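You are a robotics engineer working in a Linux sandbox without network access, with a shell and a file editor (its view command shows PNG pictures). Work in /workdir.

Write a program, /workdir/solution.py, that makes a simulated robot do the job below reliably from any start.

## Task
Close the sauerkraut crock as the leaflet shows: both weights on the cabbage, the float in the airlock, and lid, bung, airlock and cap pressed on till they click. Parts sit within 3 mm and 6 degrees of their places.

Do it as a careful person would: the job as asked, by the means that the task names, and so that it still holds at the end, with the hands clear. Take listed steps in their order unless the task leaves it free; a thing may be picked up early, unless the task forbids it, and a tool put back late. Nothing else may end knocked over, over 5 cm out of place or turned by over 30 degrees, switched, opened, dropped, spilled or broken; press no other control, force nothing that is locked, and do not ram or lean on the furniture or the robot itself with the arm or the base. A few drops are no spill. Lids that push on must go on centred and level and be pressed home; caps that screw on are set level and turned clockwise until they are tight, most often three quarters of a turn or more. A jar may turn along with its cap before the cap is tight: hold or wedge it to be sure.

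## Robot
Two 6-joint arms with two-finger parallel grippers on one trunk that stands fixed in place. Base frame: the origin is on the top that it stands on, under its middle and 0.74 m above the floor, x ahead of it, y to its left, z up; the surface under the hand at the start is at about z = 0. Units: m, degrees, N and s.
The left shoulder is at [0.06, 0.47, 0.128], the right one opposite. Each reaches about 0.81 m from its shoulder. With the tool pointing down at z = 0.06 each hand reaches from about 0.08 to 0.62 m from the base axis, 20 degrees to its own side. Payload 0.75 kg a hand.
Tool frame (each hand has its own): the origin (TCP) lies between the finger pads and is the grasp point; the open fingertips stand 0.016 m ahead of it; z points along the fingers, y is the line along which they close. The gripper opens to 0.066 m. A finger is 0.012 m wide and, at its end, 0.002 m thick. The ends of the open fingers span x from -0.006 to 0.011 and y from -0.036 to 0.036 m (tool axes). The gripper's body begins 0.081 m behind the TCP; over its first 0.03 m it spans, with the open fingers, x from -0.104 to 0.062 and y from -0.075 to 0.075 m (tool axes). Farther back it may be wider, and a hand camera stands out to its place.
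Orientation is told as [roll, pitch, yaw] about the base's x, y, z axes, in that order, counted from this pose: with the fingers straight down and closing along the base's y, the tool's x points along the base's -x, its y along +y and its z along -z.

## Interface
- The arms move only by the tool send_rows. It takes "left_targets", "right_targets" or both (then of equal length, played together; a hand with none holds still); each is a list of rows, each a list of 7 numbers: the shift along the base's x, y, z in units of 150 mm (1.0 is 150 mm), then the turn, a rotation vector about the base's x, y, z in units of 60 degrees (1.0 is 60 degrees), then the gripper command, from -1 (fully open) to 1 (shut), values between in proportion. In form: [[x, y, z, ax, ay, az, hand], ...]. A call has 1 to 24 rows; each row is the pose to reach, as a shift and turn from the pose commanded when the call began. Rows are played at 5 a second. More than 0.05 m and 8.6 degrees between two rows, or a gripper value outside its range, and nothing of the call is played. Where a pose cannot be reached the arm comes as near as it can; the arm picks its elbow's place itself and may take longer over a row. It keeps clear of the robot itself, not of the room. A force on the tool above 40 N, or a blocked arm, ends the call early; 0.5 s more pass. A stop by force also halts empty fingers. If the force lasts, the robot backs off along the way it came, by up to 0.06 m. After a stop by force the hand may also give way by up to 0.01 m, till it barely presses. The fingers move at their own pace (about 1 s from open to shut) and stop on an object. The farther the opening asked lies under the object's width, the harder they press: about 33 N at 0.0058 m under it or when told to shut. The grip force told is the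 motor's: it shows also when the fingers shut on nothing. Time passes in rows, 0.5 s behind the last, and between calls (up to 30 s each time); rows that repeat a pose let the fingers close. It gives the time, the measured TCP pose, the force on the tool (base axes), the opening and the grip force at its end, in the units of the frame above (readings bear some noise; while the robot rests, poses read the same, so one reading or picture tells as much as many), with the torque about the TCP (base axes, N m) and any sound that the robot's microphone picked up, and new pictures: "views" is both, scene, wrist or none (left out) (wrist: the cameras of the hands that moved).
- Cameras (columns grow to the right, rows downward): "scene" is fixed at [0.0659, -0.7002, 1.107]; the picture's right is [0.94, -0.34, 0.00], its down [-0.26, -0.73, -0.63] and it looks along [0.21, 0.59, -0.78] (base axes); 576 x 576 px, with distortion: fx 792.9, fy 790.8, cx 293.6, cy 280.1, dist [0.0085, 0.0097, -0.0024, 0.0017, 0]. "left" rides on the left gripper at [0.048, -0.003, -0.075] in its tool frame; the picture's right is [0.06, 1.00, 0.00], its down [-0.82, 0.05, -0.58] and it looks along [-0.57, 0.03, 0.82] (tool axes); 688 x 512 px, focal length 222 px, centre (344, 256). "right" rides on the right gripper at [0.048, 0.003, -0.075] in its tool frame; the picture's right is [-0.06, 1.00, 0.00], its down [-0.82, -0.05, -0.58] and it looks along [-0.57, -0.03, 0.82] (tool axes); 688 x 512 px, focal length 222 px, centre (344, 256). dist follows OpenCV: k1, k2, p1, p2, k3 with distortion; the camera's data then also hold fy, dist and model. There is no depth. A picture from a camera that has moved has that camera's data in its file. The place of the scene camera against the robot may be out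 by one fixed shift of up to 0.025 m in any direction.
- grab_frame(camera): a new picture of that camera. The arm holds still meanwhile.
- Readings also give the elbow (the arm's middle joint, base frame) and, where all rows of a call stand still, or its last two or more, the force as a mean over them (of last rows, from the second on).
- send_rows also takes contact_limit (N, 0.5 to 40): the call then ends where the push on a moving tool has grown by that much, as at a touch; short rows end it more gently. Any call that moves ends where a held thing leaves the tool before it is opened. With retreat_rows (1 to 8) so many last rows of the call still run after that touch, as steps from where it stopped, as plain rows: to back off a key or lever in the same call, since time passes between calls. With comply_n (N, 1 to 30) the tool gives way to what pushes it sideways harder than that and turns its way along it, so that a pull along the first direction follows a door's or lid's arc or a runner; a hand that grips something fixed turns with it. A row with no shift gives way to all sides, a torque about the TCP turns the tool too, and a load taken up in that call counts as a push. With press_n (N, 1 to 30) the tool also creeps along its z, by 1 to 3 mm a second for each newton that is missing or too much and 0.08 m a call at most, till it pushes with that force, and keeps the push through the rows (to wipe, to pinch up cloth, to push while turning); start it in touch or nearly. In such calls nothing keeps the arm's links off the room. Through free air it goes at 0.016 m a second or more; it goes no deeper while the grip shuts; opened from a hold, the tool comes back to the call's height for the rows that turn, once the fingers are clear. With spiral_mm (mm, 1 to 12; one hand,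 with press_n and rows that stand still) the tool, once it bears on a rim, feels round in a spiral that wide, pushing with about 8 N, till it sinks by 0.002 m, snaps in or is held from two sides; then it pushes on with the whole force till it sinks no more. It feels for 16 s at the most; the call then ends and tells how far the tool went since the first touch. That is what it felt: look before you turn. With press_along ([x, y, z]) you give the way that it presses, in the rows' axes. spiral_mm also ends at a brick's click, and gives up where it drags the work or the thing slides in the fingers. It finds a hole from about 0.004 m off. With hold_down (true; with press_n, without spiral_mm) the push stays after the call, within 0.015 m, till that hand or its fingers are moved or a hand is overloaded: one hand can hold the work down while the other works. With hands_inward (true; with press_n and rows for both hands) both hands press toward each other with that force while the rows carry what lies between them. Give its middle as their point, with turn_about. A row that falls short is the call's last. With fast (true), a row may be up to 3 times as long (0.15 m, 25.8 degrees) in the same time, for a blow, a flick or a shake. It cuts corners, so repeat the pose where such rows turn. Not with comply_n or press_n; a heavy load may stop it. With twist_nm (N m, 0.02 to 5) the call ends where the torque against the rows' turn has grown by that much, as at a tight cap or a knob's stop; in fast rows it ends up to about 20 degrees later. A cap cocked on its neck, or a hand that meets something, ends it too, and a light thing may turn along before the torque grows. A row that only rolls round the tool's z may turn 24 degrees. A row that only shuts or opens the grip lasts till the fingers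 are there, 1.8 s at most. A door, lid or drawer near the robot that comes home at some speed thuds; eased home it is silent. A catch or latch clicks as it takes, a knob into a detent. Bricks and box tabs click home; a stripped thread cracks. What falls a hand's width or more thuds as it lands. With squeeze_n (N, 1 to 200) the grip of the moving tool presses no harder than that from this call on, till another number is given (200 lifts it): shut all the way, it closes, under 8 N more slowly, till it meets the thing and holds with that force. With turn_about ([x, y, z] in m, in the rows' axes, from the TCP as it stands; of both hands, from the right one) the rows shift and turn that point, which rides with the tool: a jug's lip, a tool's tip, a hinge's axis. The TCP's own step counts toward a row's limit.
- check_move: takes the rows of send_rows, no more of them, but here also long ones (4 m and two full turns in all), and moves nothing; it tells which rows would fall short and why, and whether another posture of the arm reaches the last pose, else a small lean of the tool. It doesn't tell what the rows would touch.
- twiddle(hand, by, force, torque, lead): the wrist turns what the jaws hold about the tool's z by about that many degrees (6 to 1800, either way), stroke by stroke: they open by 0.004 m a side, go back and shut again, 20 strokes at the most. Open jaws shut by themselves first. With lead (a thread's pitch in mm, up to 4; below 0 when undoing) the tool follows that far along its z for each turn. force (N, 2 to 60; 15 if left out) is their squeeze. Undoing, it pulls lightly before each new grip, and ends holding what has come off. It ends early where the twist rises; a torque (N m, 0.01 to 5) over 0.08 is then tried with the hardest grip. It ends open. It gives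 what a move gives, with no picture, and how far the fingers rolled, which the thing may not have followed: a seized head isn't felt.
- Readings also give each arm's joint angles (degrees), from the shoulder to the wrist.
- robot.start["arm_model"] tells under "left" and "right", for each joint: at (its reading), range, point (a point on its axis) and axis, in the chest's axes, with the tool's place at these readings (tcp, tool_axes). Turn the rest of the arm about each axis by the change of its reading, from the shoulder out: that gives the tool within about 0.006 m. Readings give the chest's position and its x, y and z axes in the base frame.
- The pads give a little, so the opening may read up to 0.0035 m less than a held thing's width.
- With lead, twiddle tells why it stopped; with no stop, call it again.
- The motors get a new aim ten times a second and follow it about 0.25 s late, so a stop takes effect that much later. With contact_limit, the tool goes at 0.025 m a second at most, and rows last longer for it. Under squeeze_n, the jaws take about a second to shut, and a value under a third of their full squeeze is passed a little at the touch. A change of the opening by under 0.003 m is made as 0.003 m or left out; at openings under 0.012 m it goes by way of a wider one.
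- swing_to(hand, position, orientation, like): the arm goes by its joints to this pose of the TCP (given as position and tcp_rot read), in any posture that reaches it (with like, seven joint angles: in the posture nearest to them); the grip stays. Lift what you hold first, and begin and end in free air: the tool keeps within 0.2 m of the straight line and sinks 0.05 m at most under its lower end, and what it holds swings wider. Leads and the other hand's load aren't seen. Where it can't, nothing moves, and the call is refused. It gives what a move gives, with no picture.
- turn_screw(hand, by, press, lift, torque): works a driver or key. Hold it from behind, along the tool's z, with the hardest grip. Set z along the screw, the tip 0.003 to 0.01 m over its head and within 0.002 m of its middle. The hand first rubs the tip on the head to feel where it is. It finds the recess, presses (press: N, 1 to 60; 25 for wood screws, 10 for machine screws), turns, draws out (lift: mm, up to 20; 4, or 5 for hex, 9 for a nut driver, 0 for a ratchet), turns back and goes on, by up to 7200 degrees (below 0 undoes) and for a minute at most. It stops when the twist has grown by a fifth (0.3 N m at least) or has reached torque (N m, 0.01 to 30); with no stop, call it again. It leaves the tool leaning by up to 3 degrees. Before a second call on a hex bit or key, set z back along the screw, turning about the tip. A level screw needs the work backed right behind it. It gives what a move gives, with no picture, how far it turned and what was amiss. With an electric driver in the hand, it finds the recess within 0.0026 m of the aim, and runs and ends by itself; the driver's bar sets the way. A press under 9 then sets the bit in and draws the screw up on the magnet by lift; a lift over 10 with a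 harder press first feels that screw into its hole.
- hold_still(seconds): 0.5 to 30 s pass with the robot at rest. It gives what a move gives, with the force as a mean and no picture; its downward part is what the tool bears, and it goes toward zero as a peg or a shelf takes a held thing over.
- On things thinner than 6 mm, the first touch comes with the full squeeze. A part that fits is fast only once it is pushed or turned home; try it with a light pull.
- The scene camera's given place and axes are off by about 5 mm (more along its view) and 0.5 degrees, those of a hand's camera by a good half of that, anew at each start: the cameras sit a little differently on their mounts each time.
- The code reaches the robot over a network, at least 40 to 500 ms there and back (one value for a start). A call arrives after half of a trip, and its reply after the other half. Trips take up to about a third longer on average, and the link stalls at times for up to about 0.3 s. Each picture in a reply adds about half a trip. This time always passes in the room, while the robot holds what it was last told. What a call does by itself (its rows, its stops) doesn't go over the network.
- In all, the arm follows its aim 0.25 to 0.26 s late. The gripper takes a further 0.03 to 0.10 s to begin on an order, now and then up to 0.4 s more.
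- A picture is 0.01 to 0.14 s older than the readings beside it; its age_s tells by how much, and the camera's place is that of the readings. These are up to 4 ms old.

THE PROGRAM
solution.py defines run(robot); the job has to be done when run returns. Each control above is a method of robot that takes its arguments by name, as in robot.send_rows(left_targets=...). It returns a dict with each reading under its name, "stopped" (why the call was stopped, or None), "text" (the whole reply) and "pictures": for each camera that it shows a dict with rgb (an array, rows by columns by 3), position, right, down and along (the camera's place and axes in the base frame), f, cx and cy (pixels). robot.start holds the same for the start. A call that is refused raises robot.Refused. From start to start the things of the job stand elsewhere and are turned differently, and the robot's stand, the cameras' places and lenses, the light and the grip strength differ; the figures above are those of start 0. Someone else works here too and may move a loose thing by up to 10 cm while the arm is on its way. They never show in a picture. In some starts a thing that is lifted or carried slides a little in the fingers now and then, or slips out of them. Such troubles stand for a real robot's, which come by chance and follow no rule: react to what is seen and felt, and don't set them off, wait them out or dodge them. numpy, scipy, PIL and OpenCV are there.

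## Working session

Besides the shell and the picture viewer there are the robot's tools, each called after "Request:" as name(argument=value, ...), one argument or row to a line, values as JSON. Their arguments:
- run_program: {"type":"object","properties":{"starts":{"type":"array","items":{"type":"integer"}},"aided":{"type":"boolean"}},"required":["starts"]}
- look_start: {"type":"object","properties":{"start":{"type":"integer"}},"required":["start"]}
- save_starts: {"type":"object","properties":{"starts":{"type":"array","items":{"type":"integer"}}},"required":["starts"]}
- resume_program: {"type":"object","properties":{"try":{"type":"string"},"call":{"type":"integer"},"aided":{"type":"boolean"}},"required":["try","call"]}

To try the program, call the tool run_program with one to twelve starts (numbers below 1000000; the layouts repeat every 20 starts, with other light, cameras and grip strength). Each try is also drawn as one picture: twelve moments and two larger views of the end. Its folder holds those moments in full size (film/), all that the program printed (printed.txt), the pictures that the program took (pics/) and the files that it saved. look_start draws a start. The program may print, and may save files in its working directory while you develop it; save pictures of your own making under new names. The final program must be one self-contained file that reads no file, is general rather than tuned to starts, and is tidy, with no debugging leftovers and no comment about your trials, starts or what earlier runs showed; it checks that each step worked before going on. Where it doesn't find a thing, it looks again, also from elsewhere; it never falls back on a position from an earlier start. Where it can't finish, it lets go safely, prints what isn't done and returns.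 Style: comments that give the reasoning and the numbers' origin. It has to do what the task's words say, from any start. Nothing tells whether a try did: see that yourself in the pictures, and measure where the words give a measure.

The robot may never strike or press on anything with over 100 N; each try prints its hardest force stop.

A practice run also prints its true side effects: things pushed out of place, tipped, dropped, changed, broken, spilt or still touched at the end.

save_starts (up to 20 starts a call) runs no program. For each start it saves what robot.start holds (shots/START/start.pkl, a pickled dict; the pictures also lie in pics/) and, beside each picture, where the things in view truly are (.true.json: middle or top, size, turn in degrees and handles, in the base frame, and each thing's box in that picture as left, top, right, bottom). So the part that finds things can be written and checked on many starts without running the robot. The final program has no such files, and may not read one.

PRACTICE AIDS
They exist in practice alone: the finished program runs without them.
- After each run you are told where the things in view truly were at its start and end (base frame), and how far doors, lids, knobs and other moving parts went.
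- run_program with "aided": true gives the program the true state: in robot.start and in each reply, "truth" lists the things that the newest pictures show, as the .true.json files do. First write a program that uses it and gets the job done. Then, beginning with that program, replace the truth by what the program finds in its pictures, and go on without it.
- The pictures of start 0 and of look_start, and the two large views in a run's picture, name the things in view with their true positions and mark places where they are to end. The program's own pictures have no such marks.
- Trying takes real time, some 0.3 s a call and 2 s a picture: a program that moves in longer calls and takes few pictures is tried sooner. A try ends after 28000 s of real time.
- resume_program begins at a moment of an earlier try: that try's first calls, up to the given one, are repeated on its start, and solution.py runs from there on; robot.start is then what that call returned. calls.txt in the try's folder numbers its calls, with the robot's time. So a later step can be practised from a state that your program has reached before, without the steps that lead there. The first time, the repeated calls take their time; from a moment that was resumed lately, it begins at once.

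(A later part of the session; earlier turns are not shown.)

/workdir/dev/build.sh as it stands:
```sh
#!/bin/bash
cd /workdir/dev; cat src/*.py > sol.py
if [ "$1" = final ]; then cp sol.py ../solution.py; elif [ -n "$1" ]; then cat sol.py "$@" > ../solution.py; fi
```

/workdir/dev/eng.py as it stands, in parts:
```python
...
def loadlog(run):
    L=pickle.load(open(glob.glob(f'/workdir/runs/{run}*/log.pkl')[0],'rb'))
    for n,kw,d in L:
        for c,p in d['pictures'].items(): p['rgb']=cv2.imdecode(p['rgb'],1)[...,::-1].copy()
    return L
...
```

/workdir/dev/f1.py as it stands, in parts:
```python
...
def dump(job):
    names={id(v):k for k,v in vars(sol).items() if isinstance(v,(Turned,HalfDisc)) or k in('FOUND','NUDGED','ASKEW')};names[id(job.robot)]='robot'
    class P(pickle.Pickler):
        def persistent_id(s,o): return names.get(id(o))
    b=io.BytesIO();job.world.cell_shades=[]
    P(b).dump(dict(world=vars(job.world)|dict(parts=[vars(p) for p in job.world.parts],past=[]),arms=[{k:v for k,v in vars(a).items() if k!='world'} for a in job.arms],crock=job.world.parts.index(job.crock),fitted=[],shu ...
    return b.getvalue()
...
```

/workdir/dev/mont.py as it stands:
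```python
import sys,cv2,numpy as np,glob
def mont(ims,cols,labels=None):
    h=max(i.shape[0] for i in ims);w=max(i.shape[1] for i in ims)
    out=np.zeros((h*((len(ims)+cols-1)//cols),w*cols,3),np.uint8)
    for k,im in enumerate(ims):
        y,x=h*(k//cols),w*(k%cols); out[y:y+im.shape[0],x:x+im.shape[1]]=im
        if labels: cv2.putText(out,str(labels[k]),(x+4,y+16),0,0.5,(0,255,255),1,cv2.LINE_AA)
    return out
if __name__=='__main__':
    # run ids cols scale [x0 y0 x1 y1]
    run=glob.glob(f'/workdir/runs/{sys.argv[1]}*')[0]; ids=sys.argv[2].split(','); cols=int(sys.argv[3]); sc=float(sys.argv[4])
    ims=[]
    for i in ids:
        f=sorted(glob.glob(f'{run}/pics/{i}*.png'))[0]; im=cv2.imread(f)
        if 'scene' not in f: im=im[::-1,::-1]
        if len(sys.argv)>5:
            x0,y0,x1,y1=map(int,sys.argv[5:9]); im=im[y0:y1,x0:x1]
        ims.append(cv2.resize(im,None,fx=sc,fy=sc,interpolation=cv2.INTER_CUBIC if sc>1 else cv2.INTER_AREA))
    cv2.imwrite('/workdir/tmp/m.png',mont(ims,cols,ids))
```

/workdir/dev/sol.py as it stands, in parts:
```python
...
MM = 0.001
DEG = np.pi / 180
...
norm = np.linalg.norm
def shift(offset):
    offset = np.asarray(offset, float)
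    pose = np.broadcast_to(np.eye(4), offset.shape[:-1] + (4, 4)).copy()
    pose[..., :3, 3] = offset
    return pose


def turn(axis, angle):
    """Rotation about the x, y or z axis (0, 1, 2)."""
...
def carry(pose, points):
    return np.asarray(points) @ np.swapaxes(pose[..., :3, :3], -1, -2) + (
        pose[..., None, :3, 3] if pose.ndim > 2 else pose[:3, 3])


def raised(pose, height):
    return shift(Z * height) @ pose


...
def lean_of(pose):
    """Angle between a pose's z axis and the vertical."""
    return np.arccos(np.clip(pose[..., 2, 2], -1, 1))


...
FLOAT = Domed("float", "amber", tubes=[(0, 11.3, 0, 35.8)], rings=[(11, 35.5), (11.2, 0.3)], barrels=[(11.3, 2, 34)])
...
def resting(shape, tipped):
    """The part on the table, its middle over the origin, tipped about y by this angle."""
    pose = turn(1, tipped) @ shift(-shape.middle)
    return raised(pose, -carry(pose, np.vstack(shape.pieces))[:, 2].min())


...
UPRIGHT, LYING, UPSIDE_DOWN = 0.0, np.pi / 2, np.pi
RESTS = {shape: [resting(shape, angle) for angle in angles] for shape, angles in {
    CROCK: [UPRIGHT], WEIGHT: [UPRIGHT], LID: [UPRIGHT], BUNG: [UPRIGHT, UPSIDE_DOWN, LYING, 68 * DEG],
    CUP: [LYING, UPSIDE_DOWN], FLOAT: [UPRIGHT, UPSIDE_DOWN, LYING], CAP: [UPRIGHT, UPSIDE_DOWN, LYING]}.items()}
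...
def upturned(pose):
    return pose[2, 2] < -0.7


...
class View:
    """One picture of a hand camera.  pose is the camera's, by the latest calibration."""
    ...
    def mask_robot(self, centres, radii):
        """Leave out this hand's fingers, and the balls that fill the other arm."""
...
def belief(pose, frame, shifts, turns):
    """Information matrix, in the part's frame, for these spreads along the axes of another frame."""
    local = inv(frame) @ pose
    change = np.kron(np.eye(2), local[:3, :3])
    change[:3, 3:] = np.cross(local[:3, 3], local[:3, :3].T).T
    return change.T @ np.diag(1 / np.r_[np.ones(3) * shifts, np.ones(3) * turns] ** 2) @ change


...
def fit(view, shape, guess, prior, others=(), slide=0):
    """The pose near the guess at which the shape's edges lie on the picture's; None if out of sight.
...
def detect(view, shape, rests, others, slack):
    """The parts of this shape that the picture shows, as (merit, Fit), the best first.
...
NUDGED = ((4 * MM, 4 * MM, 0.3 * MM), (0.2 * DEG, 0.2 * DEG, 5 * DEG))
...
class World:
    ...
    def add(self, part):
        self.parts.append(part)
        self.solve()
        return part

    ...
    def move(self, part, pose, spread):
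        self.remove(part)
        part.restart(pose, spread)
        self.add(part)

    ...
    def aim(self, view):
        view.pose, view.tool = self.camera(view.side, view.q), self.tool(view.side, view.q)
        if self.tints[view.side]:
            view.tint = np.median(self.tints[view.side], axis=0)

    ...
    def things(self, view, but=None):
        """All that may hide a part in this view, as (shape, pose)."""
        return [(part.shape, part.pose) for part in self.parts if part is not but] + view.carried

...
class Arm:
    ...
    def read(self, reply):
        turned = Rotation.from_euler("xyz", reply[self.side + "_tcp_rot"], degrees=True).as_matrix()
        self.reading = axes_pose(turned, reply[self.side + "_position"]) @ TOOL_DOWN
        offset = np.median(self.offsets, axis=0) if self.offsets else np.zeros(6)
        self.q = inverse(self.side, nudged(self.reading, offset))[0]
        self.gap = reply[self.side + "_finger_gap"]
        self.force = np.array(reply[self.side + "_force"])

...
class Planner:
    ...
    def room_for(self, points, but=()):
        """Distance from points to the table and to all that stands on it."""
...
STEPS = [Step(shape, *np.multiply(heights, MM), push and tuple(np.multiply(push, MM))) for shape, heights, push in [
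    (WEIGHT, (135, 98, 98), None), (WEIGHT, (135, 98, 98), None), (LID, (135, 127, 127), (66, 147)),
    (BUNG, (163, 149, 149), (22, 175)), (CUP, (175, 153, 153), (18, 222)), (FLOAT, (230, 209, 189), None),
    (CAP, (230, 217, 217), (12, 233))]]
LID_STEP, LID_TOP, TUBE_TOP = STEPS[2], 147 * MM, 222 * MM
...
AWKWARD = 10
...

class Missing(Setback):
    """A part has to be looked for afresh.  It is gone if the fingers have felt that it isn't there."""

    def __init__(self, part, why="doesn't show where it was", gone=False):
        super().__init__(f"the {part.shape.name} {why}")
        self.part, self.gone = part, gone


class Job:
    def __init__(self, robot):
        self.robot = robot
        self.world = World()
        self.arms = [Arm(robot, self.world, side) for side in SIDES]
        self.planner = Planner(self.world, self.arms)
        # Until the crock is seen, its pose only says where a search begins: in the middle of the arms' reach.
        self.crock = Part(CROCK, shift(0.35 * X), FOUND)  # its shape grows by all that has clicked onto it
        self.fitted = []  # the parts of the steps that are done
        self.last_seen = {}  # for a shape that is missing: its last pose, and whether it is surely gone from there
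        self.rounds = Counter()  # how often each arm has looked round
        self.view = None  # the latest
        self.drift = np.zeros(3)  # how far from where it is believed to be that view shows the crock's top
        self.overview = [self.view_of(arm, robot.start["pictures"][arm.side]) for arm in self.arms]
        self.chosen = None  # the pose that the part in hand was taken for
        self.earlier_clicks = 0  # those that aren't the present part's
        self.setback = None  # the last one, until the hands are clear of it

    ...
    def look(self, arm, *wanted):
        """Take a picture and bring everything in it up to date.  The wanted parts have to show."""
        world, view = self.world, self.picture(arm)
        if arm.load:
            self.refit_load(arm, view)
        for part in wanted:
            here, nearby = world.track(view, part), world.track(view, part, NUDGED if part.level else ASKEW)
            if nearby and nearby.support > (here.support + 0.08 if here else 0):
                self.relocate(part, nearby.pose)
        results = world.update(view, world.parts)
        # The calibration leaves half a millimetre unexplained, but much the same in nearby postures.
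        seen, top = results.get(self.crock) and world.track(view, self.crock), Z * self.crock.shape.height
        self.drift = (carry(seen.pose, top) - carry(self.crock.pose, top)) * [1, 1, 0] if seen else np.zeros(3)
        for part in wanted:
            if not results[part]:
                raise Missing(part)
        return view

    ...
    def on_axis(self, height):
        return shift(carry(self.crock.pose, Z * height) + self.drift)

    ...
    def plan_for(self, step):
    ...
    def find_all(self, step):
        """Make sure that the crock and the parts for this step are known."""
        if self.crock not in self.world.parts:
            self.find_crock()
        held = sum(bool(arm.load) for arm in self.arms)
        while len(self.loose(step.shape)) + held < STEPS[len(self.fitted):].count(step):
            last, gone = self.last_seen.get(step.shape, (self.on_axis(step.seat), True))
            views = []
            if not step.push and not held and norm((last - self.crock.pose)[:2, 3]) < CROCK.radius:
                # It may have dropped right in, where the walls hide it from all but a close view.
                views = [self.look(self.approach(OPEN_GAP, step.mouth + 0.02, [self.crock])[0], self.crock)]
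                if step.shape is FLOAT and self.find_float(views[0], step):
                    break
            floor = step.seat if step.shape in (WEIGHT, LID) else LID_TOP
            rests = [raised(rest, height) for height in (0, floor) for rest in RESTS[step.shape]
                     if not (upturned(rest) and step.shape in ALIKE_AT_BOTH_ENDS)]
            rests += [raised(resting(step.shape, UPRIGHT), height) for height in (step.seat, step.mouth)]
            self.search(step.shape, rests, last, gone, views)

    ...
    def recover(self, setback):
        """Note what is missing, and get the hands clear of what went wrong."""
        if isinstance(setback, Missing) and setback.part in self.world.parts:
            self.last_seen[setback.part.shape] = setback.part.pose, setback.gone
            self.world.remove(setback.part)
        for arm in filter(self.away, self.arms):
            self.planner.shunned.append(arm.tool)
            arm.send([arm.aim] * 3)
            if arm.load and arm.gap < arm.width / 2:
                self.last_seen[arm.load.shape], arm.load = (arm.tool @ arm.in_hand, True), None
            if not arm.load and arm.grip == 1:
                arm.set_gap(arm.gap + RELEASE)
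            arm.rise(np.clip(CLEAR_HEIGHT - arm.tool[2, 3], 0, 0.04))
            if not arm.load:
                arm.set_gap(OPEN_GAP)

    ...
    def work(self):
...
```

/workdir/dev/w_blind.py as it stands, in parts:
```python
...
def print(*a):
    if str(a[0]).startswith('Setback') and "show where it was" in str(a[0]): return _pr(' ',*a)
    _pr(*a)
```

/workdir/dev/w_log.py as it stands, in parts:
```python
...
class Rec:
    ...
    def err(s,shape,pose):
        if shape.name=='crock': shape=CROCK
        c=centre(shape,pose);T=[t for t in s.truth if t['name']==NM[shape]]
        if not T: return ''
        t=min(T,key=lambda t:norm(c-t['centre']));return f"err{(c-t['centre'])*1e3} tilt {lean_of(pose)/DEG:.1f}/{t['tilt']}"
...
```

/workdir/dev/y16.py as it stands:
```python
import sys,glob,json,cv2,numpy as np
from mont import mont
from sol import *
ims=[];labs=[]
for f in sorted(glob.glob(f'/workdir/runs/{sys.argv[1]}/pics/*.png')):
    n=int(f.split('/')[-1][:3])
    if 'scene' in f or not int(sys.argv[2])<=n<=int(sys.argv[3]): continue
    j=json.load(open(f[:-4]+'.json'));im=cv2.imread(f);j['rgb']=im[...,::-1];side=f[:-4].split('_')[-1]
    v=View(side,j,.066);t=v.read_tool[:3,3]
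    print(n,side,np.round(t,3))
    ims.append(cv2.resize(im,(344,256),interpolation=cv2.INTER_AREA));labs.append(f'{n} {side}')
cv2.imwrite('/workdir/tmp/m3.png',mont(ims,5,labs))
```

```bash
cd /workdir/dev && cat w_log.py | head -120; ls; ls ../runs/069_start568 | head; python y16.py 069_start577 150 200
```

```text
import pickle, time, traceback, builtins, sys
_LOG=open('detail.txt','w')
def print(*a):
    builtins.print(*a,file=_LOG,flush=True)
    s=' '.join(map(str,a))
    if not s.startswith((' ','[','==','survey')): builtins.print(s[:110] if 'Traceback' not in s else s)
np.set_printoptions(precision=1,suppress=True,linewidth=200)
NM={CROCK:'sauerkraut crock',WEIGHT:'crock weight',LID:'crock lid',BUNG:'rubber bung',CUP:'airlock cup',FLOAT:'airlock float',CAP:'airlock cap'}
def centre(shape,pose): return carry(pose,[0,.0315,.0153]) if shape is WEIGHT else carry(pose,shape.middle)
class Rec:
    def __init__(s,robot):
        s.r=robot;s.start=robot.start;s.Refused=robot.Refused;s.log=[];s.truth=[];s.last=robot.start;s.rec('start',{},robot.start)
    def rec(s,name,kw,rep):
        d={k:v for k,v in rep.items() if k!='pictures'}
        d['pictures']={c:dict(p) for c,p in rep.get('pictures',{}).items()}
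        for c,p in d['pictures'].items(): p['rgb']=cv2.imencode('.png',np.ascontiguousarray(p['rgb'][...,::-1]),[cv2.IMWRITE_PNG_COMPRESSION,1])[1]
        s.log.append((name,kw,d))
        if 'time_s' in rep: s.last=rep
        if rep.get('truth') and d['pictures']:
            names={t['name'] for t in rep['truth']};s.truth=rep['truth']+[t for t in s.truth if t['name'] not in names]
        ex=[l for l in rep['text'].split('\n') if name!='grab_frame' and name!='start' and not l.startswith(('left_','right_','time_s','chest','left joints','right joints','truth','stops so far','head pan','stopped in'))]
        if ex or rep.get('stopped'): print(f'  [{len(s.log)-1}] {name}:',rep.get('stopped'),ex)
    def __getattr__(s,name):
        def f(**kw):
            rep=getattr(s.r,name)(**kw);s.rec(name,kw,rep);return rep
        return f
    def err(s,shape,pose):
        if shape.name=='crock': shape=CROCK
        c=centre(shape,pose);T=[t for t in s.truth if t['name']==NM[shape]]
        if not T: return ''
        t=min(T,key=lambda t:norm(c-t['centre']));return f"err{(c-t['centre'])*1e3} tilt {lean_of(pose)/DEG:.1f}/{t['tilt']}"
    def save(s): pickle.dump(s.log,open('log.pkl','wb'))
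def fmt(tw): return f'{tw[:3]*1e3}mm {tw[3:]/DEG}deg'
_look=Job.look
def look(self,arm,*wanted):
    before=arm.in_hand;R=self.robot
    try: return _look(self,arm,*wanted)
    finally:
        s=f'[{len(R.log)-1}] t{R.last["time_s"]:.0f} look {arm.side[0]} gap {arm.gap*1e3:.1f}'
        for p in wanted: s+=f' | {p.shape.name} {R.err(p.shape,p.pose)} sup {LAST.get(p) and round(LAST[p].support,2)}'
        if arm.load: s+=f' | held {arm.load.shape.name} {R.err(arm.load.shape,arm.tool@arm.in_hand)} sup {self._sup:.2f} slid {fmt(to_twist(inv(before)@arm.in_hand))}'
        print(s)
Job.look=look
LAST={}
_take=Job.take
def take(self,plan):
    print('== take',plan.part.shape.name,plan.arm.side,'ENDS'*(plan.hold is BY_ENDS),round(plan.cost,1),'lean',round(lean_of(plan.part.pose@plan.grasp@TOOL_DOWN)/DEG),'at',np.round(plan.part.middle*1e3),'to',np.round(plan.goal[:3,3]*1e3));_take(self,plan)
Job.take=take
_sits=Job.sits
def sits(self,part,step,w):
    r=_sits(self,part,step,w)
    if part.pose[2,3]>.05: print('   sits',part.shape.name,r,fmt(between(self.on_axis(step.seat),part.pose)))
    return r
Job.sits=sits
_refit=Job.refit_load
def refit(self,arm,view):
    self._sup=0;_refit(self,arm,view);p=view.tool@arm.in_hand;r=fit(view,arm.load.shape,p,belief(p,p,.1*MM,.1*DEG),[]);self._sup=r.support if r else 0
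Job.refit_load=refit
_glide=Arm.glide
def glide(self,tool,*a,**k):
    _glide(self,tool,*a,**k)
    if norm(between(tool,self.tool)[:3])>.008: print(f'   glide miss {fmt(between(tool,self.tool))} F{self.force}')
Arm.glide=glide
_lower=Arm.lower
def lower(self,tool,spot,*a,**k):
    n=len(self.robot.log);tr=[];_s=self.send
    def send(*aa,**kk):
        r=_s(*aa,**kk);tr.append(between(tool@shift(spot),self.tool@shift(spot))[:3]*1e3);return r
    self.send=send;m0=between(tool@shift(spot),self.tool@shift(spot))
    try: r=_lower(self,tool,spot,*a,**k)
    finally: del self.send
    print(f'   lower {r*1e3:.1f} from {m0[:3]*1e3} via',*tr,f'ang {between(tool,self.tool)[3:]/DEG} F{self.force}');return r
Arm.lower=lower
_press=Arm.press
def press(self,spot,*a,**k):
    t0=self.tool@shift(spot);_s=self.send
    def send(*aa,**kk):
        r=_s(*aa,**kk);print(f'     press {fmt(between(t0,self.tool@shift(spot)))} F{self.force} gap {self.gap*1e3:.1f}');return r
    self.send=send
    try: return _press(self,spot,*a,**k)
    finally: del self.send
Arm.press=press
def report(job):
    for p in job.world.parts: print('  ',p.shape.name,np.round(p.middle*1e3),len(p.sightings),job.robot.err(p.shape,p.pose))
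    e=job.world.errors;sd=np.sqrt(np.diag(job.world.covariance))
    for s in SIDES:
        i=UNKNOWNS[s];print('  ',s,'dq',np.round(e[i][:6]/DEG,2).tolist(),'sd',np.round(sd[i][:6]/DEG,2).tolist(),'mount',fmt(e[i][6:12]),'base',e[i][12:]*1e3,round(job.world.seat_support[s],2))
STATES={}
_update=World.update
def update(self,view,parts):
    r=_update(self,view,parts);LAST.update(r)
    if hasattr(view,'call'): STATES[view.call]=dict(side=view.side,pose=view.pose,tool=view.tool,gap=view.gap,masked=np.packbits(view.masked),things=[(p.shape.name+(str(round(p.shape.height*1e3)) if p.shape.name=='crock' else ''),p.pose,r.get(p) and (r[p].support,r[p].seen)) for p in self.parts],carried=[(s.name,p) for s,p in view.carried])
    return r
World.update=update
_view_of=Job.view_of
def view_of(self,arm,picture):
    v=_view_of(self,arm,picture);v.call=(len(self.robot.log)-1,arm.side);return v
Job.view_of=view_of
_save=Rec.save
def save(s): _save(s);pickle.dump(STATES,open('states.pkl','wb'))
Rec.save=save

_survey=Job.survey
def survey(self):
    t=time.process_time();_survey(self);print('survey cpu',round(time.process_time()-t),self.robot.last['time_s']);report(self)
Job.survey=survey
_relocate=Job.relocate
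def relocate(self,part,pose):
    print('   relocate',part.shape.name,fmt(between(part.pose,pose)));_relocate(self,part,pose)
Job.relocate=relocate
_search=Job.search
def search(self,*a,**k):
    n=len(self.robot.log);p=_search(self,*a,**k);print(f'   found [{n}..{len(self.robot.log)-1}]',p.shape.name,'level' if p.level else 'askew',np.round(p.middle*1e3),self.robot.err(p.shape,p.pose));return p
Job.search=search
_push=Job.push_home
def push_home(self,part,step):
    print('== push',part.shape.name);builtins.print('push',part.shape.name);_push(self,part,step)
Job.push_home=push_home
_aside=Job.set_aside
a1.py
a2.py
a3.py
build.sh
c1.py
c2.py
c3.py
d1.py
d2.py
d3.py
d4.py
e1.py
e2.py
e3.py
e4.py
e5.py
e6.py
e7.py
e8.py
ed.py
eng.py
f1.py
f2.py
final_v11.py
final_v12.py
h1.py
h2.py
h3.py
hh.py
j1.py
j2.py
j3.py
j4.py
k1.py
k2.py
k3.py
k4.py
k5.py
k6.py
k7.py
k8.py
kin.py
kin0.py
lf.py
lg.sh
m1.py
m2.py
m3.py
m4.py
m5.py
m6.py
mont.py
ov.py
p1.py
plot.py
r1.py
r2.py
r3.py
replay.py
rp2.py
s1.py
s2.py
sn.py
sol.py
src
src_v1
src_v10
src_v11
src_v12
src_v2
src_v3
src_v4
src_v5
src_v6
src_v7
src_v8
src_v9
sv.py
t1.py
t2.py
t3.py
t4.py
t5.py
t6.py
t7.py
t8.py
tl.py
u1.py
u10.py
u11.py
u12.py
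u2.py
u3.py
u4.py
u5.py
u6.py
u7.py
u8.py
u9.py
unused.py
v1.py
v2.py
v3.py
v4.py
v5.py
v6.py
v7.py
w1.py
w10.py
w2.py
w3.py
w4.py
w5.py
w6.py
w7.py
w8.py
w9.py
w_bias.py
w_blind.py
w_cm.py
w_drop.py
w_e3.py
w_e4.py
w_e5.py
w_e6.py
w_log.py
w_lost.py
w_off.py
w_res.py
w_tilt.py
w_two.py
w_unsure.py
w_wdrop.py
wend.py
wl.py
wl2.py
wt.py
x1.py
x2.py
x3.py
x4.py
x5.py
x6.py
x7.py
x8.py
x9.py
xlib.py
xlib2.py
y1.py
y10.py
y11.py
y12.py
y13.py
y14.py
y15.py
y16.py
y17.py
y18.py
y19.py
y2.py
y20.py
y21.py
y22.py
y23.py
y24.py
y25.py
y26.py
y27.py
y2prep.py
y3.py
y4.py
y5.py
y6.py
y7.py
y8.py
y9.py
z1.py
z2.py
calls.txt
film
film.png
pics
printed.txt
solution.py
153 left [0.489 0.018 0.196]
155 left [0.487 0.02  0.208]
161 left [0.498 0.009 0.178]
178 left [0.498 0.015 0.179]
183 right [ 0.217 -0.222  0.088]
185 right [ 0.216 -0.221  0.07 ]
194 right [ 0.216 -0.22   0.037]
196 right [ 0.218 -0.217  0.089]
```

```bash
cd /workdir/runs; grep -H "found \[" */detail.txt | awk -F'found' '{print $1 $2}' | grep "^0[56]" | sed 's/\/detail.txt://' | awk '{split($NF,a,"/"); d=a[1]-a[2]; if (d<0) d=-d; if (d>90) d=180-d; n[$3]++; if (d>20) {bad[$3]++; print}} END {for (k in n) print k, n[k], bad[k]+0}' | cut -c1-150; cd ../dev; cat replay.py | head -40; ./build.sh w_log.py
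```

```text
051_start486    [290..300] bung level [ 199. -119.  162.] err[ 2.2  0.2 -8.2] tilt 0.1/26
051_start486    [308..316] bung level [ 199. -119.  162.] err[ 2.3  0.  -8.1] tilt 0.1/26
051_start486    [581..621] cap askew [ 200. -108.  227.] err[-0.9  0.8 -4.5] tilt 8.2/30
063_start644    [254..293] weight askew [ 437. -148.    8.] err[ -47.8 -319.    -4.7] tilt 18.7/140
063_start646    [61..64] weight level [ 195. -109.  106.] err[  4.    6.3 -12.3] tilt 0.1/22
063_start650    [152..177] weight askew [264.  45. 123.] err[-1.   5.4  3. ] tilt 9.3/105
063_start650    [225..234] weight level [263.  75. 143.] err[-1.  33.8 23.7] tilt 0.4/105
063_start650    [246..255] weight level [266.  73. 143.] err[ 1.8 32.3 23.9] tilt 0.3/105
063_start650    [267..276] weight level [265.  74. 143.] err[ 0.7 32.7 23.9] tilt 0.3/105
063_start650    [288..296] weight level [265.  73. 143.] err[ 0.7 32.4 24.1] tilt 0.7/105
bung 7 2
cap 4 1
weight 113 7
crock 16 0
lid 60 0
airlock 14 0
# replays a logged run through the current ../solution.py (open loop)
import sys,os,glob,eng
sys.path.insert(0,'/workdir');import solution
run=glob.glob(f'/workdir/runs/{sys.argv[1]}*')[0];L=eng.loadlog(sys.argv[1])
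class Fake:
    class Refused(Exception): pass
    def __init__(s): s.start=L[0][2];s.i=0
    def __getattr__(s,name):
        def f(**kw):
            s.i+=1;assert L[s.i][0]==name,(s.i,name,L[s.i][0]);return L[s.i][2]
        return f
os.makedirs('/workdir/tmp/rp',exist_ok=True);os.chdir('/workdir/tmp/rp');solution.run(Fake())
```

Request:
run_program(
  starts=[568],
  aided=true,
)

```text
start 568: the program ran to its end; ended at 830 s after 394 calls; force stops 0; side effects: none; picture: runs/070_start568/film.png
truly, at the start (base frame, m): sauerkraut crock middle [0.384, 0.288, 0.068], turned 9.0 degrees; crock weight middle [0.404, 0.476, 0.016], turned -137.0 degrees; crock weight middle [0.422, 0.037, 0.016], turned 179.0 degrees; airlock float middle [0.186, 0.329, 0.018], turned 172.0 degrees; crock lid middle [0.271, -0.227, 0.018], turned 114.0 degrees; rubber bung middle [0.31, 0.11, 0.013], turned 156.0 degrees; airlock cup middle [0.649, -0.094, 0.019], turned -128.0 degrees; leaflet middle [0.661, 0.323, 0.133], turned -92.0 degrees
truly, at the end (base frame, m): sauerkraut crock middle [0.384, 0.288, 0.068], turned 9.0 degrees; crock lid middle [0.384, 0.288, 0.145], turned 55.0 degrees; rubber bung middle [0.384, 0.288, 0.162], turned -170.0 degrees; airlock cup middle [0.384, 0.288, 0.192], turned 167.0 degrees; airlock cap middle [0.384, 0.288, 0.226], turned 46.0 degrees; leaflet middle [0.661, 0.323, 0.133], turned -92.0 degrees; canning jar middle [0.7, -0.52, 0.083], turned -77.0 degrees
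aside airlock
aside cap
The crock is closed.
END MB 199 cpu 50 t 829.7 calls 395
```

```bash
cd /workdir/dev && cp final_v12.py ../solution.py && cat eng.py | head -30; cat > y30.py <<'EOF'
# replay a logged run up to a step, and keep the Job
import sys,os,glob,eng,pickle
import sol
from sol import *
L=eng.loadlog(sys.argv[1]);STOP=int(sys.argv[2])
class Done(Exception): pass
class Fake:
    class Refused(Exception): pass
    def __init__(s): s.start=L[0][2];s.i=0
    def __getattr__(s,name):
        def f(**kw):
            if len(job.fitted)>=STOP: raise Done
            s.i+=1;assert L[s.i][0]==name,(s.i,name,L[s.i][0]);return L[s.i][2]
        return f
job=Job(Fake())
try: job.work()
except Done: pass
w=job.world
pickle.dump(dict(errors=w.errors,seat=w.seat,tints=w.tints,cov=w.covariance,room=w.room,parts=[(p.shape.name,p.pose) for p in w.parts],past=[(p.shape.name,p.pose,p.anchor,p.prior,p.sightings) for p in w.past]),open('/workdir/tmp/w568.pkl','wb'))
print([(p.shape.name,np.round(p.middle,3)) for p in w.parts])
EOF
time python y30.py 070_start568 5
```

```text
import pickle, glob, json, numpy as np, cv2
from scipy.spatial.transform import Rotation as Rot
from scipy.optimize import least_squares
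from scipy.ndimage import gaussian_filter1d
np.set_printoptions(precision=4,suppress=True,linewidth=170)
R0=np.diag([-1.,1,-1])
def rv(v): return Rot.from_rotvec(v).as_matrix()
def logr(R): return Rot.from_matrix(R).as_rotvec()
def eul(r): return Rot.from_euler('xyz',r,degrees=True).as_matrix()@R0
def T(R,p):
    M=np.eye(4);M[:3,:3]=R;M[:3,3]=p;return M
inv=np.linalg.inv
def ap(M,P): return P@M[:3,:3].T+M[:3,3]
def loadlog(run):
    L=pickle.load(open(glob.glob(f'/workdir/runs/{run}*/log.pkl')[0],'rb'))
    for n,kw,d in L:
        for c,p in d['pictures'].items(): p['rgb']=cv2.imdecode(p['rgb'],1)[...,::-1].copy()
    return L
class View:
    def __init__(s,p):
        s.rgb=p['rgb'];s.img=p['rgb'].astype(np.float32);s.f=p['f'];s.fy=p.get('fy',p['f']);s.c=np.array([p['cx'],p['cy']])-0.5
        R=np.array([p['right'],p['down'],p['along']]).T;u,_,vt=np.linalg.svd(R);s.pose=T(u@vt,p['position'])
        s.dist=p.get('dist')
        s.dark=cv2.dilate((cv2.GaussianBlur(s.img,(0,0),1).max(2)<55).astype(np.uint8),np.ones((7,7)))
    def proj(s,Pc):
        x=Pc[...,:2]/np.maximum(Pc[...,2:],1e-3)
        if s.dist is not None:
            k1,k2,p1,p2,k3=s.dist;r2=np.minimum((x**2).sum(-1,keepdims=True),4);a,b=x[...,:1],x[...,1:]
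            x=x*(1+k1*r2+k2*r2**2)+np.concatenate([2*p1*a*b+p2*(r2+2*a*a),p1*(r2+2*b*b)+2*p2*a*b],-1)
        return x*[s.f,s.fy]+s.c
[('cap', array([ 0.481, -0.249,  0.008])), ('float', array([0.182, 0.329, 0.018])), ('crock', array([0.381, 0.289, 0.115]))]
real	0m38.541s
user	0m44.313s
sys	0m0.997s
```

```bash
cd /workdir/dev && cat > y31.py <<'EOF'
import sys,glob,json,pickle,cv2
from sol import *
np.set_printoptions(precision=3,suppress=True,linewidth=170)
S=pickle.load(open('/workdir/tmp/w568.pkl','rb'))
w=World();w.errors=S['errors'];w.seat=S['seat'];w.tints=S['tints'];w.covariance=S['cov'];w.room=S['room']
def load(n):
    f=glob.glob(f'/workdir/runs/069_start568/pics/{n:03d}_*.png')[0];j=json.load(open(f[:-4]+'.json'));j['rgb']=cv2.imread(f)[...,::-1]
    v=View(f[:-4].split('_')[-1],j,.05 if n in(348,365,382,393) else .066);w.aim(v);v.mask_robot(np.zeros((0,3)),np.zeros(0));return v
step=STEPS[5]
rests=[raised(rest,h) for h in (0,LID_TOP) for rest in RESTS[FLOAT] if not upturned(rest)]+[raised(resting(FLOAT,UPRIGHT),h) for h in (step.seat,step.mouth)]
for n in (348,353,355,359,361,365,370,373,376,378,382,388,390,393):
    v=load(n)
    for askew in (0,1):
        out=[]
        for k in (0,1):
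            r=detect(v,FLOAT,[rests[k]],[],(0.012,12*DEG) if askew else (2.2*MM,.6*DEG))
            r=[x for x in r if norm(carry(x[1].pose,FLOAT.middle)[:2]-[.13,.25])<.08]
            out.append(f"{'up' if k==0 else 'ly'} "+(f"{r[0][0]:.2f} sup {r[0][1].support:.2f} seen {r[0][1].seen:.0f} at {carry(r[0][1].pose,FLOAT.middle)} lean {lean_of(r[0][1].pose)/DEG:.0f}" if r else '-'))
        print(n,v.side[0],'askew' if askew else 'level',*out,sep=' | ')
EOF
python y31.py
```

```text
348 | l | level | up 1.85 sup 0.98 seen 31 at [0.128 0.25  0.016] lean 0 | ly 1.70 sup 0.86 seen 30 at [0.127 0.243 0.01 ] lean 90
348 | l | askew | up 1.87 sup 1.00 seen 31 at [0.128 0.245 0.01 ] lean 8 | ly 1.73 sup 0.87 seen 30 at [0.126 0.238 0.002] lean 92
353 | l | level | up 1.52 sup 0.78 seen 21 at [0.128 0.252 0.017] lean 0 | ly 1.31 sup 0.54 seen 23 at [0.118 0.252 0.011] lean 90
353 | l | askew | up 1.58 sup 0.84 seen 20 at [0.126 0.252 0.01 ] lean 2 | ly 1.41 sup 0.69 seen 19 at [ 0.117  0.252 -0.003] lean 65
355 | l | level | up - | ly -
355 | l | askew | up - | ly -
359 | r | level | up 1.74 sup 0.98 seen 18 at [0.129 0.251 0.016] lean 0 | ly 1.79 sup 1.00 seen 17 at [0.129 0.256 0.012] lean 90
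359 | r | askew | up 1.74 sup 0.98 seen 17 at [0.128 0.26  0.009] lean 4 | ly 1.77 sup 1.00 seen 17 at [0.128 0.259 0.01 ] lean 102
361 | r | level | up 1.76 sup 0.98 seen 20 at [0.128 0.251 0.017] lean 0 | ly 1.83 sup 1.00 seen 19 at [0.129 0.255 0.013] lean 90
361 | r | askew | up 1.80 sup 1.00 seen 20 at [0.129 0.258 0.011] lean 4 | ly 1.80 sup 1.00 seen 20 at [0.129 0.259 0.01 ] lean 103
365 | l | level | up 1.85 sup 1.00 seen 45 at [0.128 0.25  0.021] lean 1 | ly -
365 | l | askew | up 1.84 sup 1.00 seen 45 at [0.128 0.25  0.022] lean 1 | ly -
370 | l | level | up 1.73 sup 0.91 seen 25 at [0.129 0.252 0.018] lean 0 | ly -
370 | l | askew | up 1.85 sup 0.97 seen 24 at [0.129 0.252 0.027] lean 6 | ly -
373 | l | level | up 1.49 sup 0.71 seen 24 at [0.128 0.251 0.017] lean 1 | ly -
373 | l | askew | up 1.80 sup 1.00 seen 25 at [0.128 0.252 0.024] lean 8 | ly -
376 | r | level | up 1.69 sup 0.96 seen 19 at [0.129 0.251 0.016] lean 0 | ly 1.78 sup 0.98 seen 18 at [0.129 0.256 0.012] lean 90
376 | r | askew | up 1.75 sup 0.98 seen 18 at [0.129 0.259 0.009] lean 3 | ly 1.74 sup 0.98 seen 18 at [0.129 0.26  0.009] lean 101
378 | r | level | up 1.77 sup 0.98 seen 19 at [0.128 0.251 0.017] lean 0 | ly 1.81 sup 1.00 seen 18 at [0.129 0.255 0.013] lean 90
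378 | r | askew | up 1.75 sup 0.98 seen 19 at [0.13  0.257 0.011] lean 3 | ly 1.77 sup 1.00 seen 19 at [0.13  0.257 0.011] lean 101
382 | l | level | up 1.86 sup 1.00 seen 45 at [0.129 0.251 0.021] lean 0 | ly -
382 | l | askew | up 1.86 sup 1.00 seen 45 at [0.128 0.25  0.021] lean 1 | ly -
388 | l | level | up 1.65 sup 0.83 seen 24 at [0.129 0.252 0.018] lean 1 | ly -
388 | l | askew | up 1.86 sup 1.00 seen 25 at [0.128 0.252 0.026] lean 8 | ly -
390 | l | level | up 1.48 sup 0.70 seen 24 at [0.128 0.251 0.018] lean 0 | ly -
390 | l | askew | up - | ly -
393 | l | level | up 1.73 sup 0.91 seen 50 at [0.128 0.251 0.019] lean 1 | ly -
393 | l | askew | up 1.80 sup 0.97 seen 51 at [0.129 0.25  0.017] lean 2 | ly -
```

```bash
cd /workdir/runs; df -h /workdir | tail -1; nproc; free -g | head -2; for r in $(ls | cut -c1-3 | sort -u); do n=$(ls ${r}_*/log.pkl 2>/dev/null | wc -l); if [ $n -gt 0 ]; then echo -n "$r logs $n: "; cat ${r}_*/detail.txt | grep "found \[" | awk '{printf "%s ", $3}' | tr ' ' '\n' | sort | uniq -c | awk '{printf "%s×%s ", $2,$1}'; echo; fi; done; sed -n 120,200p ../dev/w_log.py; cat ../dev/w_drop.py
```

```text
/dev/vda        252G   26G   56G  32% /
2
               total        used        free      shared  buff/cache   available
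Mem:               3           0           3           0           0           3
003 logs 1: 
005 logs 1: 
006 logs 1: 
007 logs 1: 
008 logs 1: 
009 logs 1: 
010 logs 1: 
011 logs 1: 
012 logs 1: 
013 logs 1: 
014 logs 1: 
016 logs 3: 
019 logs 5: weight×2 
024 logs 11: bung×3 crock×2 lid×1 weight×1 
025 logs 10: bung×2 cap×1 crock×1 lid×1 weight×2 
026 logs 10: airlock×2 float×2 lid×3 weight×7 
028 logs 11: airlock×2 float×2 
029 logs 11: airlock×3 lid×3 weight×6 
030 logs 11: airlock×2 lid×8 weight×5 
031 logs 5: airlock×3 float×1 lid×3 weight×1 
032 logs 12: airlock×2 bung×1 weight×1 
033 logs 12: float×1 lid×2 weight×3 
034 logs 12: airlock×5 bung×4 cap×5 float×3 lid×13 weight×19 
036 logs 12: crock×4 lid×1 weight×5 
037 logs 2: weight×1 
039 logs 1: 
051 logs 6: airlock×1 bung×3 cap×2 crock×2 lid×1 weight×2 
052 logs 8: bung×1 lid×1 weight×3 
053 logs 12: airlock×1 lid×1 weight×4 
059 logs 6: bung×1 lid×1 weight×2 
061 logs 8: weight×1 
062 logs 12: airlock×5 bung×1 cap×2 crock×6 lid×33 weight×22 
063 logs 12: weight×37 
064 logs 1: 
065 logs 1: weight×7 
066 logs 8: weight×24 
067 logs 8: airlock×7 bung×1 crock×8 lid×23 weight×11 
070 logs 1: 
_aside=Job.set_aside
def set_aside(self,arm,places):
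    print('== aside',arm.load.shape.name);builtins.print('aside',arm.load.shape.name);_aside(self,arm,places)
Job.set_aside=set_aside
_insert=Job.insert
def insert(self,arm,step,goal):
    t=goal@inv(arm.in_hand);print('== insert',step.shape.name,'at',round(goal[2,3]*1e3,1),'q',np.round(self.world.joints(arm.side,t)[0]/DEG),'lean',round(lean_of(t@TOOL_DOWN)/DEG));_insert(self,arm,step,goal)
Job.insert=insert
SNAPS=open('snaps.pkl','wb')
def snapshot(job):
    import io
    names={id(v):k for k,v in globals().items() if isinstance(v,(Turned,HalfDisc)) or k in('FOUND','NUDGED','ASKEW')};names[id(job.robot)]='robot'
    class P(pickle.Pickler):
        def persistent_id(s,o): return names.get(id(o))
    b=io.BytesIO()
    P(b).dump(dict(world=vars(job.world)|dict(parts=[vars(p) for p in job.world.parts],past=[],cell_shades={},room=job.world.room.astype(np.float32)),arms=[{k:(vars(v) if k=='load' and v else v) for k,v in vars(a).items() if k not in('world',)} for a in job.arms],
        crock=job.world.parts.index(job.crock) if job.crock in job.world.parts else None,fitted=[job.world.parts.index(p) if p in job.world.parts else None for p in job.fitted],shunned=job.planner.shunned))
    return b.getvalue()
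_attempt=Job.attempt
def attempt(self,step,tries):
    sh=self.crock.shape;self.crock.shape=CROCK
    try: pickle.dump((len(self.robot.log)-1,snapshot(self)),SNAPS);SNAPS.flush()
    except Exception as e: print('   snapshot',repr(e))
    self.crock.shape=sh;return _attempt(self,step,tries)
Job.attempt=attempt
_run=run
def run(robot):
    R=Rec(robot)
    try:
        _run(R);print('END MB',__import__('resource').getrusage(0).ru_maxrss//1024,'cpu',round(time.process_time()),'t',R.last['time_s'],'calls',len(R.log))
    except Exception: print(traceback.format_exc())
    finally: R.save()

# ---- practice only: let the load go at a random moment of the carry
_rng=np.random.default_rng(int(time.time()*1e3)%2**31);DROP={'row':None,'n':{}}
P_DROP={WEIGHT:.3,LID:.35,BUNG:.7,CUP:.6,FLOAT:.7,CAP:.7}
_take2=Job.take
def take2(self,plan):
    DROP['row']=None;_take2(self,plan);sh=plan.part.shape
    if DROP['n'].get(sh,0)<1 and _rng.random()<P_DROP[sh]: DROP['row']=int(_rng.integers(1,38))
Job.take=take2
_send2=Arm.send
def send2(self,aims,**o):
    if not self.load or DROP['row'] is None or sys._getframe(1).f_code.co_name!='follow': return _send2(self,aims,**o)
    k=DROP['row']
    if k+3>len(aims): DROP['row']=max(0,k-len(aims));return _send2(self,aims,**o)
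    DROP['row']=None;sh=self.load.shape;DROP['n'][sh]=DROP['n'].get(sh,0)+1
    j=max(0,k-20);r=_send2(self,aims[:j],**o) if j else None
    if r: return r
    batch=np.array(aims[j:k+3]);rows=between(forward(self.side,self.aim),forward(self.side,batch))/ROW_UNITS
    g=np.ones(len(rows));g[-3:]=max(-1,1-2*(self.width+.012)/OPEN_GAP)
    g[-5:-3]=g[-1] if len(g)>4 else 1
    rep=self.robot.send_rows(**{self.side+'_targets':np.c_[rows,g].tolist()},views='none');self.read(rep);self.aim=self.q if rep['stopped'] else batch[-1]
    self.grip=float(g[-1]);_send2(self,[self.aim]*5);self.grip=1.;_send2(self,[self.aim]*6)
    print('DROP',sh.name,'at',np.round(carry(self.tool@self.in_hand,sh.middle)*1e3),'tilt',round(lean_of(self.tool@self.in_hand)/DEG))
    return 'the held thing left the tool'
Arm.send=send2cat: '003_*/detail.txt': No such file or directory
cat: '005_*/detail.txt': No such file or directory
cat: '006_*/detail.txt': No such file or directory
cat: '007_*/detail.txt': No such file or directory
cat: '008_*/detail.txt': No such file or directory
cat: '009_*/detail.txt': No such file or directory
cat: '010_*/detail.txt': No such file or directory
cat: '011_*/detail.txt': No such file or directory
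cat: '012_*/detail.txt': No such file or directory
cat: '013_*/detail.txt': No such file or directory
cat: '014_*/detail.txt': No such file or directory
cat: '016_*/detail.txt': No such file or directory
```

```bash
cd /workdir/dev && ls src && cat ed.py && cat > p30.py <<'EOF'
from ed import *
import glob
f=[p for p in sorted(glob.glob('src/*.py')) if 'class Missing' in open(p).read()][0]
s=open(f).read()
def rep(a,b):
    global s
    assert s.count(a)==1,(s.count(a),a)
    s=s.replace(a,b)
rep('''    """A part has to be looked for afresh.  It is gone if the fingers have felt that it isn't there."""

    def __init__(self, part, why="doesn't show where it was", gone=False):
        super().__init__(f"the {part.shape.name} {why}")
        self.part, self.gone = part, gone
''','''    """A part has to be looked for afresh.  It is gone if the fingers have felt that it isn't there.

    The search begins with the views given: from afar a small part looks much the same standing and lying."""

    def __init__(self, part, why="doesn't show where it was", gone=False, views=()):
        super().__init__(f"the {part.shape.name} {why}")
        self.part, self.gone, self.views = part, gone, views
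''')
rep('''        self.last_seen = {}  # for a shape that is missing: its last pose, and whether it is surely gone from there
''','''        self.last_seen = {}  # for a missing shape: its last pose, whether it is gone from there, close views of there
''')
rep("                raise Missing(part)\n","                raise Missing(part, views=[view])\n")
rep('''            last, gone = self.last_seen.get(step.shape, (self.on_axis(step.seat), True))
            views = []
''','''            last, gone, views = self.last_seen.get(step.shape, (self.on_axis(step.seat), True, []))
''')
rep("= setback.part.pose, setback.gone\n","= setback.part.pose, setback.gone, setback.views\n")
rep("(arm.tool @ arm.in_hand, True), None","(arm.tool @ arm.in_hand, True, []), None")
open(f,'w').write(s)
EOF
PYTHONPATH=. python p30.py; cat > w_move.py <<'EOF'

# ---- practice only: every part is believed up to 10 cm from where it is, as if it had been moved
MOVED=set()
_fetch3=Job.fetch
def fetch3(self,step):
    n=len(self.fitted)
    if n not in MOVED:
        MOVED.add(n);rng=np.random.default_rng(int(abs(self.robot.start['left_position'][0])*1e4)+n)
        part=self.plan_for(step).part;true=part.pose
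        for _ in range(40):
            a=rng.uniform(0,7);d=rng.uniform(.025,.1)*np.array([np.cos(a),np.sin(a),0]);m=part.middle
            pose=shift(m+d)@turn(2,rng.uniform(-.5,.5))@shift(-m)@true
            if self.planner.room_for(carry(pose,np.vstack(part.shape.pieces))*[1,1,0]+Z*.025,[part]).min()<.015: continue
            part.pose=pose
            p=self.plan_for(step);part.pose=true
            if p.cost<AWKWARD and p.part is part:
                self.world.move(part,pose,NUDGED);print('   MOVE',part.shape.name,d*1e3);break
    return _fetch3(self,step)
Job.fetch=fetch3
_discover3=World.discover
def discover3(self,views,shape,rests,askew=False):
    places=_discover3(self,views,shape,rests,askew)
    if len(rests)>1:
        for merit,view,r in (places[0] if places else []):
            prior=belief(r.pose,shift(carry(r.pose,shape.middle)),*NUDGED)
            fs=[f for f in (fit(v,shape,r.pose,prior,self.things(v),4) for v in views) if f]
            ag=np.average([f.support for f in fs],weights=[f.seen for f in fs]) if fs else 0
            print(f'      cand {shape.name} n{len(views)} askew{int(askew)} {view.call} merit {merit:.2f} seen {r.seen:.0f} agree {ag:.2f}',REC[0].err(shape,r.pose))
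    return places
World.discover=discover3
REC=[]
_init3=Job.__init__
def init3(self,robot): REC.append(robot);_init3(self,robot)
Job.__init__=init3
EOF
./build.sh w_log.py w_move.py; diff final_v12.py sol.py; awk 'length>120' sol.py; python -c "import ast;ast.parse(open('/workdir/solution.py').read())"; grep -n "last_seen\|Missing(" w_*.py
```

```text
10_geometry.py
20_shapes.py
30_vision.py
40_world.py
50_arm.py
60_plan.py
70_job.py
def sub(f,a,b):
    f='/workdir/dev/'+f;s=open(f).read();assert s.count(a)==1,(f,a,s.count(a));open(f,'w').write(s.replace(a,b))
def between(f,a,b,new):
    f='/workdir/dev/'+f;s=open(f).read();i=s.index(a);j=s.index(b,i);open(f,'w').write(s[:i]+new+s[j:])
1402c1402
<     """A part has to be looked for afresh.  It is gone if the fingers have felt that it isn't there."""
---
>     """A part has to be looked for afresh.  It is gone if the fingers have felt that it isn't there.
1404c1404,1406
<     def __init__(self, part, why="doesn't show where it was", gone=False):
---
>     The search begins with the views given: from afar a small part looks much the same standing and lying."""
> 
>     def __init__(self, part, why="doesn't show where it was", gone=False, views=()):
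1406c1408
<         self.part, self.gone = part, gone
---
>         self.part, self.gone, self.views = part, gone, views
1418c1420
<         self.last_seen = {}  # for a shape that is missing: its last pose, and whether it is surely gone from there
---
>         self.last_seen = {}  # for a missing shape: its last pose, whether it is gone from there, close views of there
1593c1595
<                 raise Missing(part)
---
>                 raise Missing(part, views=[view])
1853,1854c1855
<             last, gone = self.last_seen.get(step.shape, (self.on_axis(step.seat), True))
<             views = []
---
>             last, gone, views = self.last_seen.get(step.shape, (self.on_axis(step.seat), True, []))
1914c1915
<             self.last_seen[setback.part.shape] = setback.part.pose, setback.gone
---
>             self.last_seen[setback.part.shape] = setback.part.pose, setback.gone, setback.views
1920c1921
<                 self.last_seen[arm.load.shape], arm.load = (arm.tool @ arm.in_hand, True), None
---
>                 self.last_seen[arm.load.shape], arm.load = (arm.tool @ arm.in_hand, True, []), None
```

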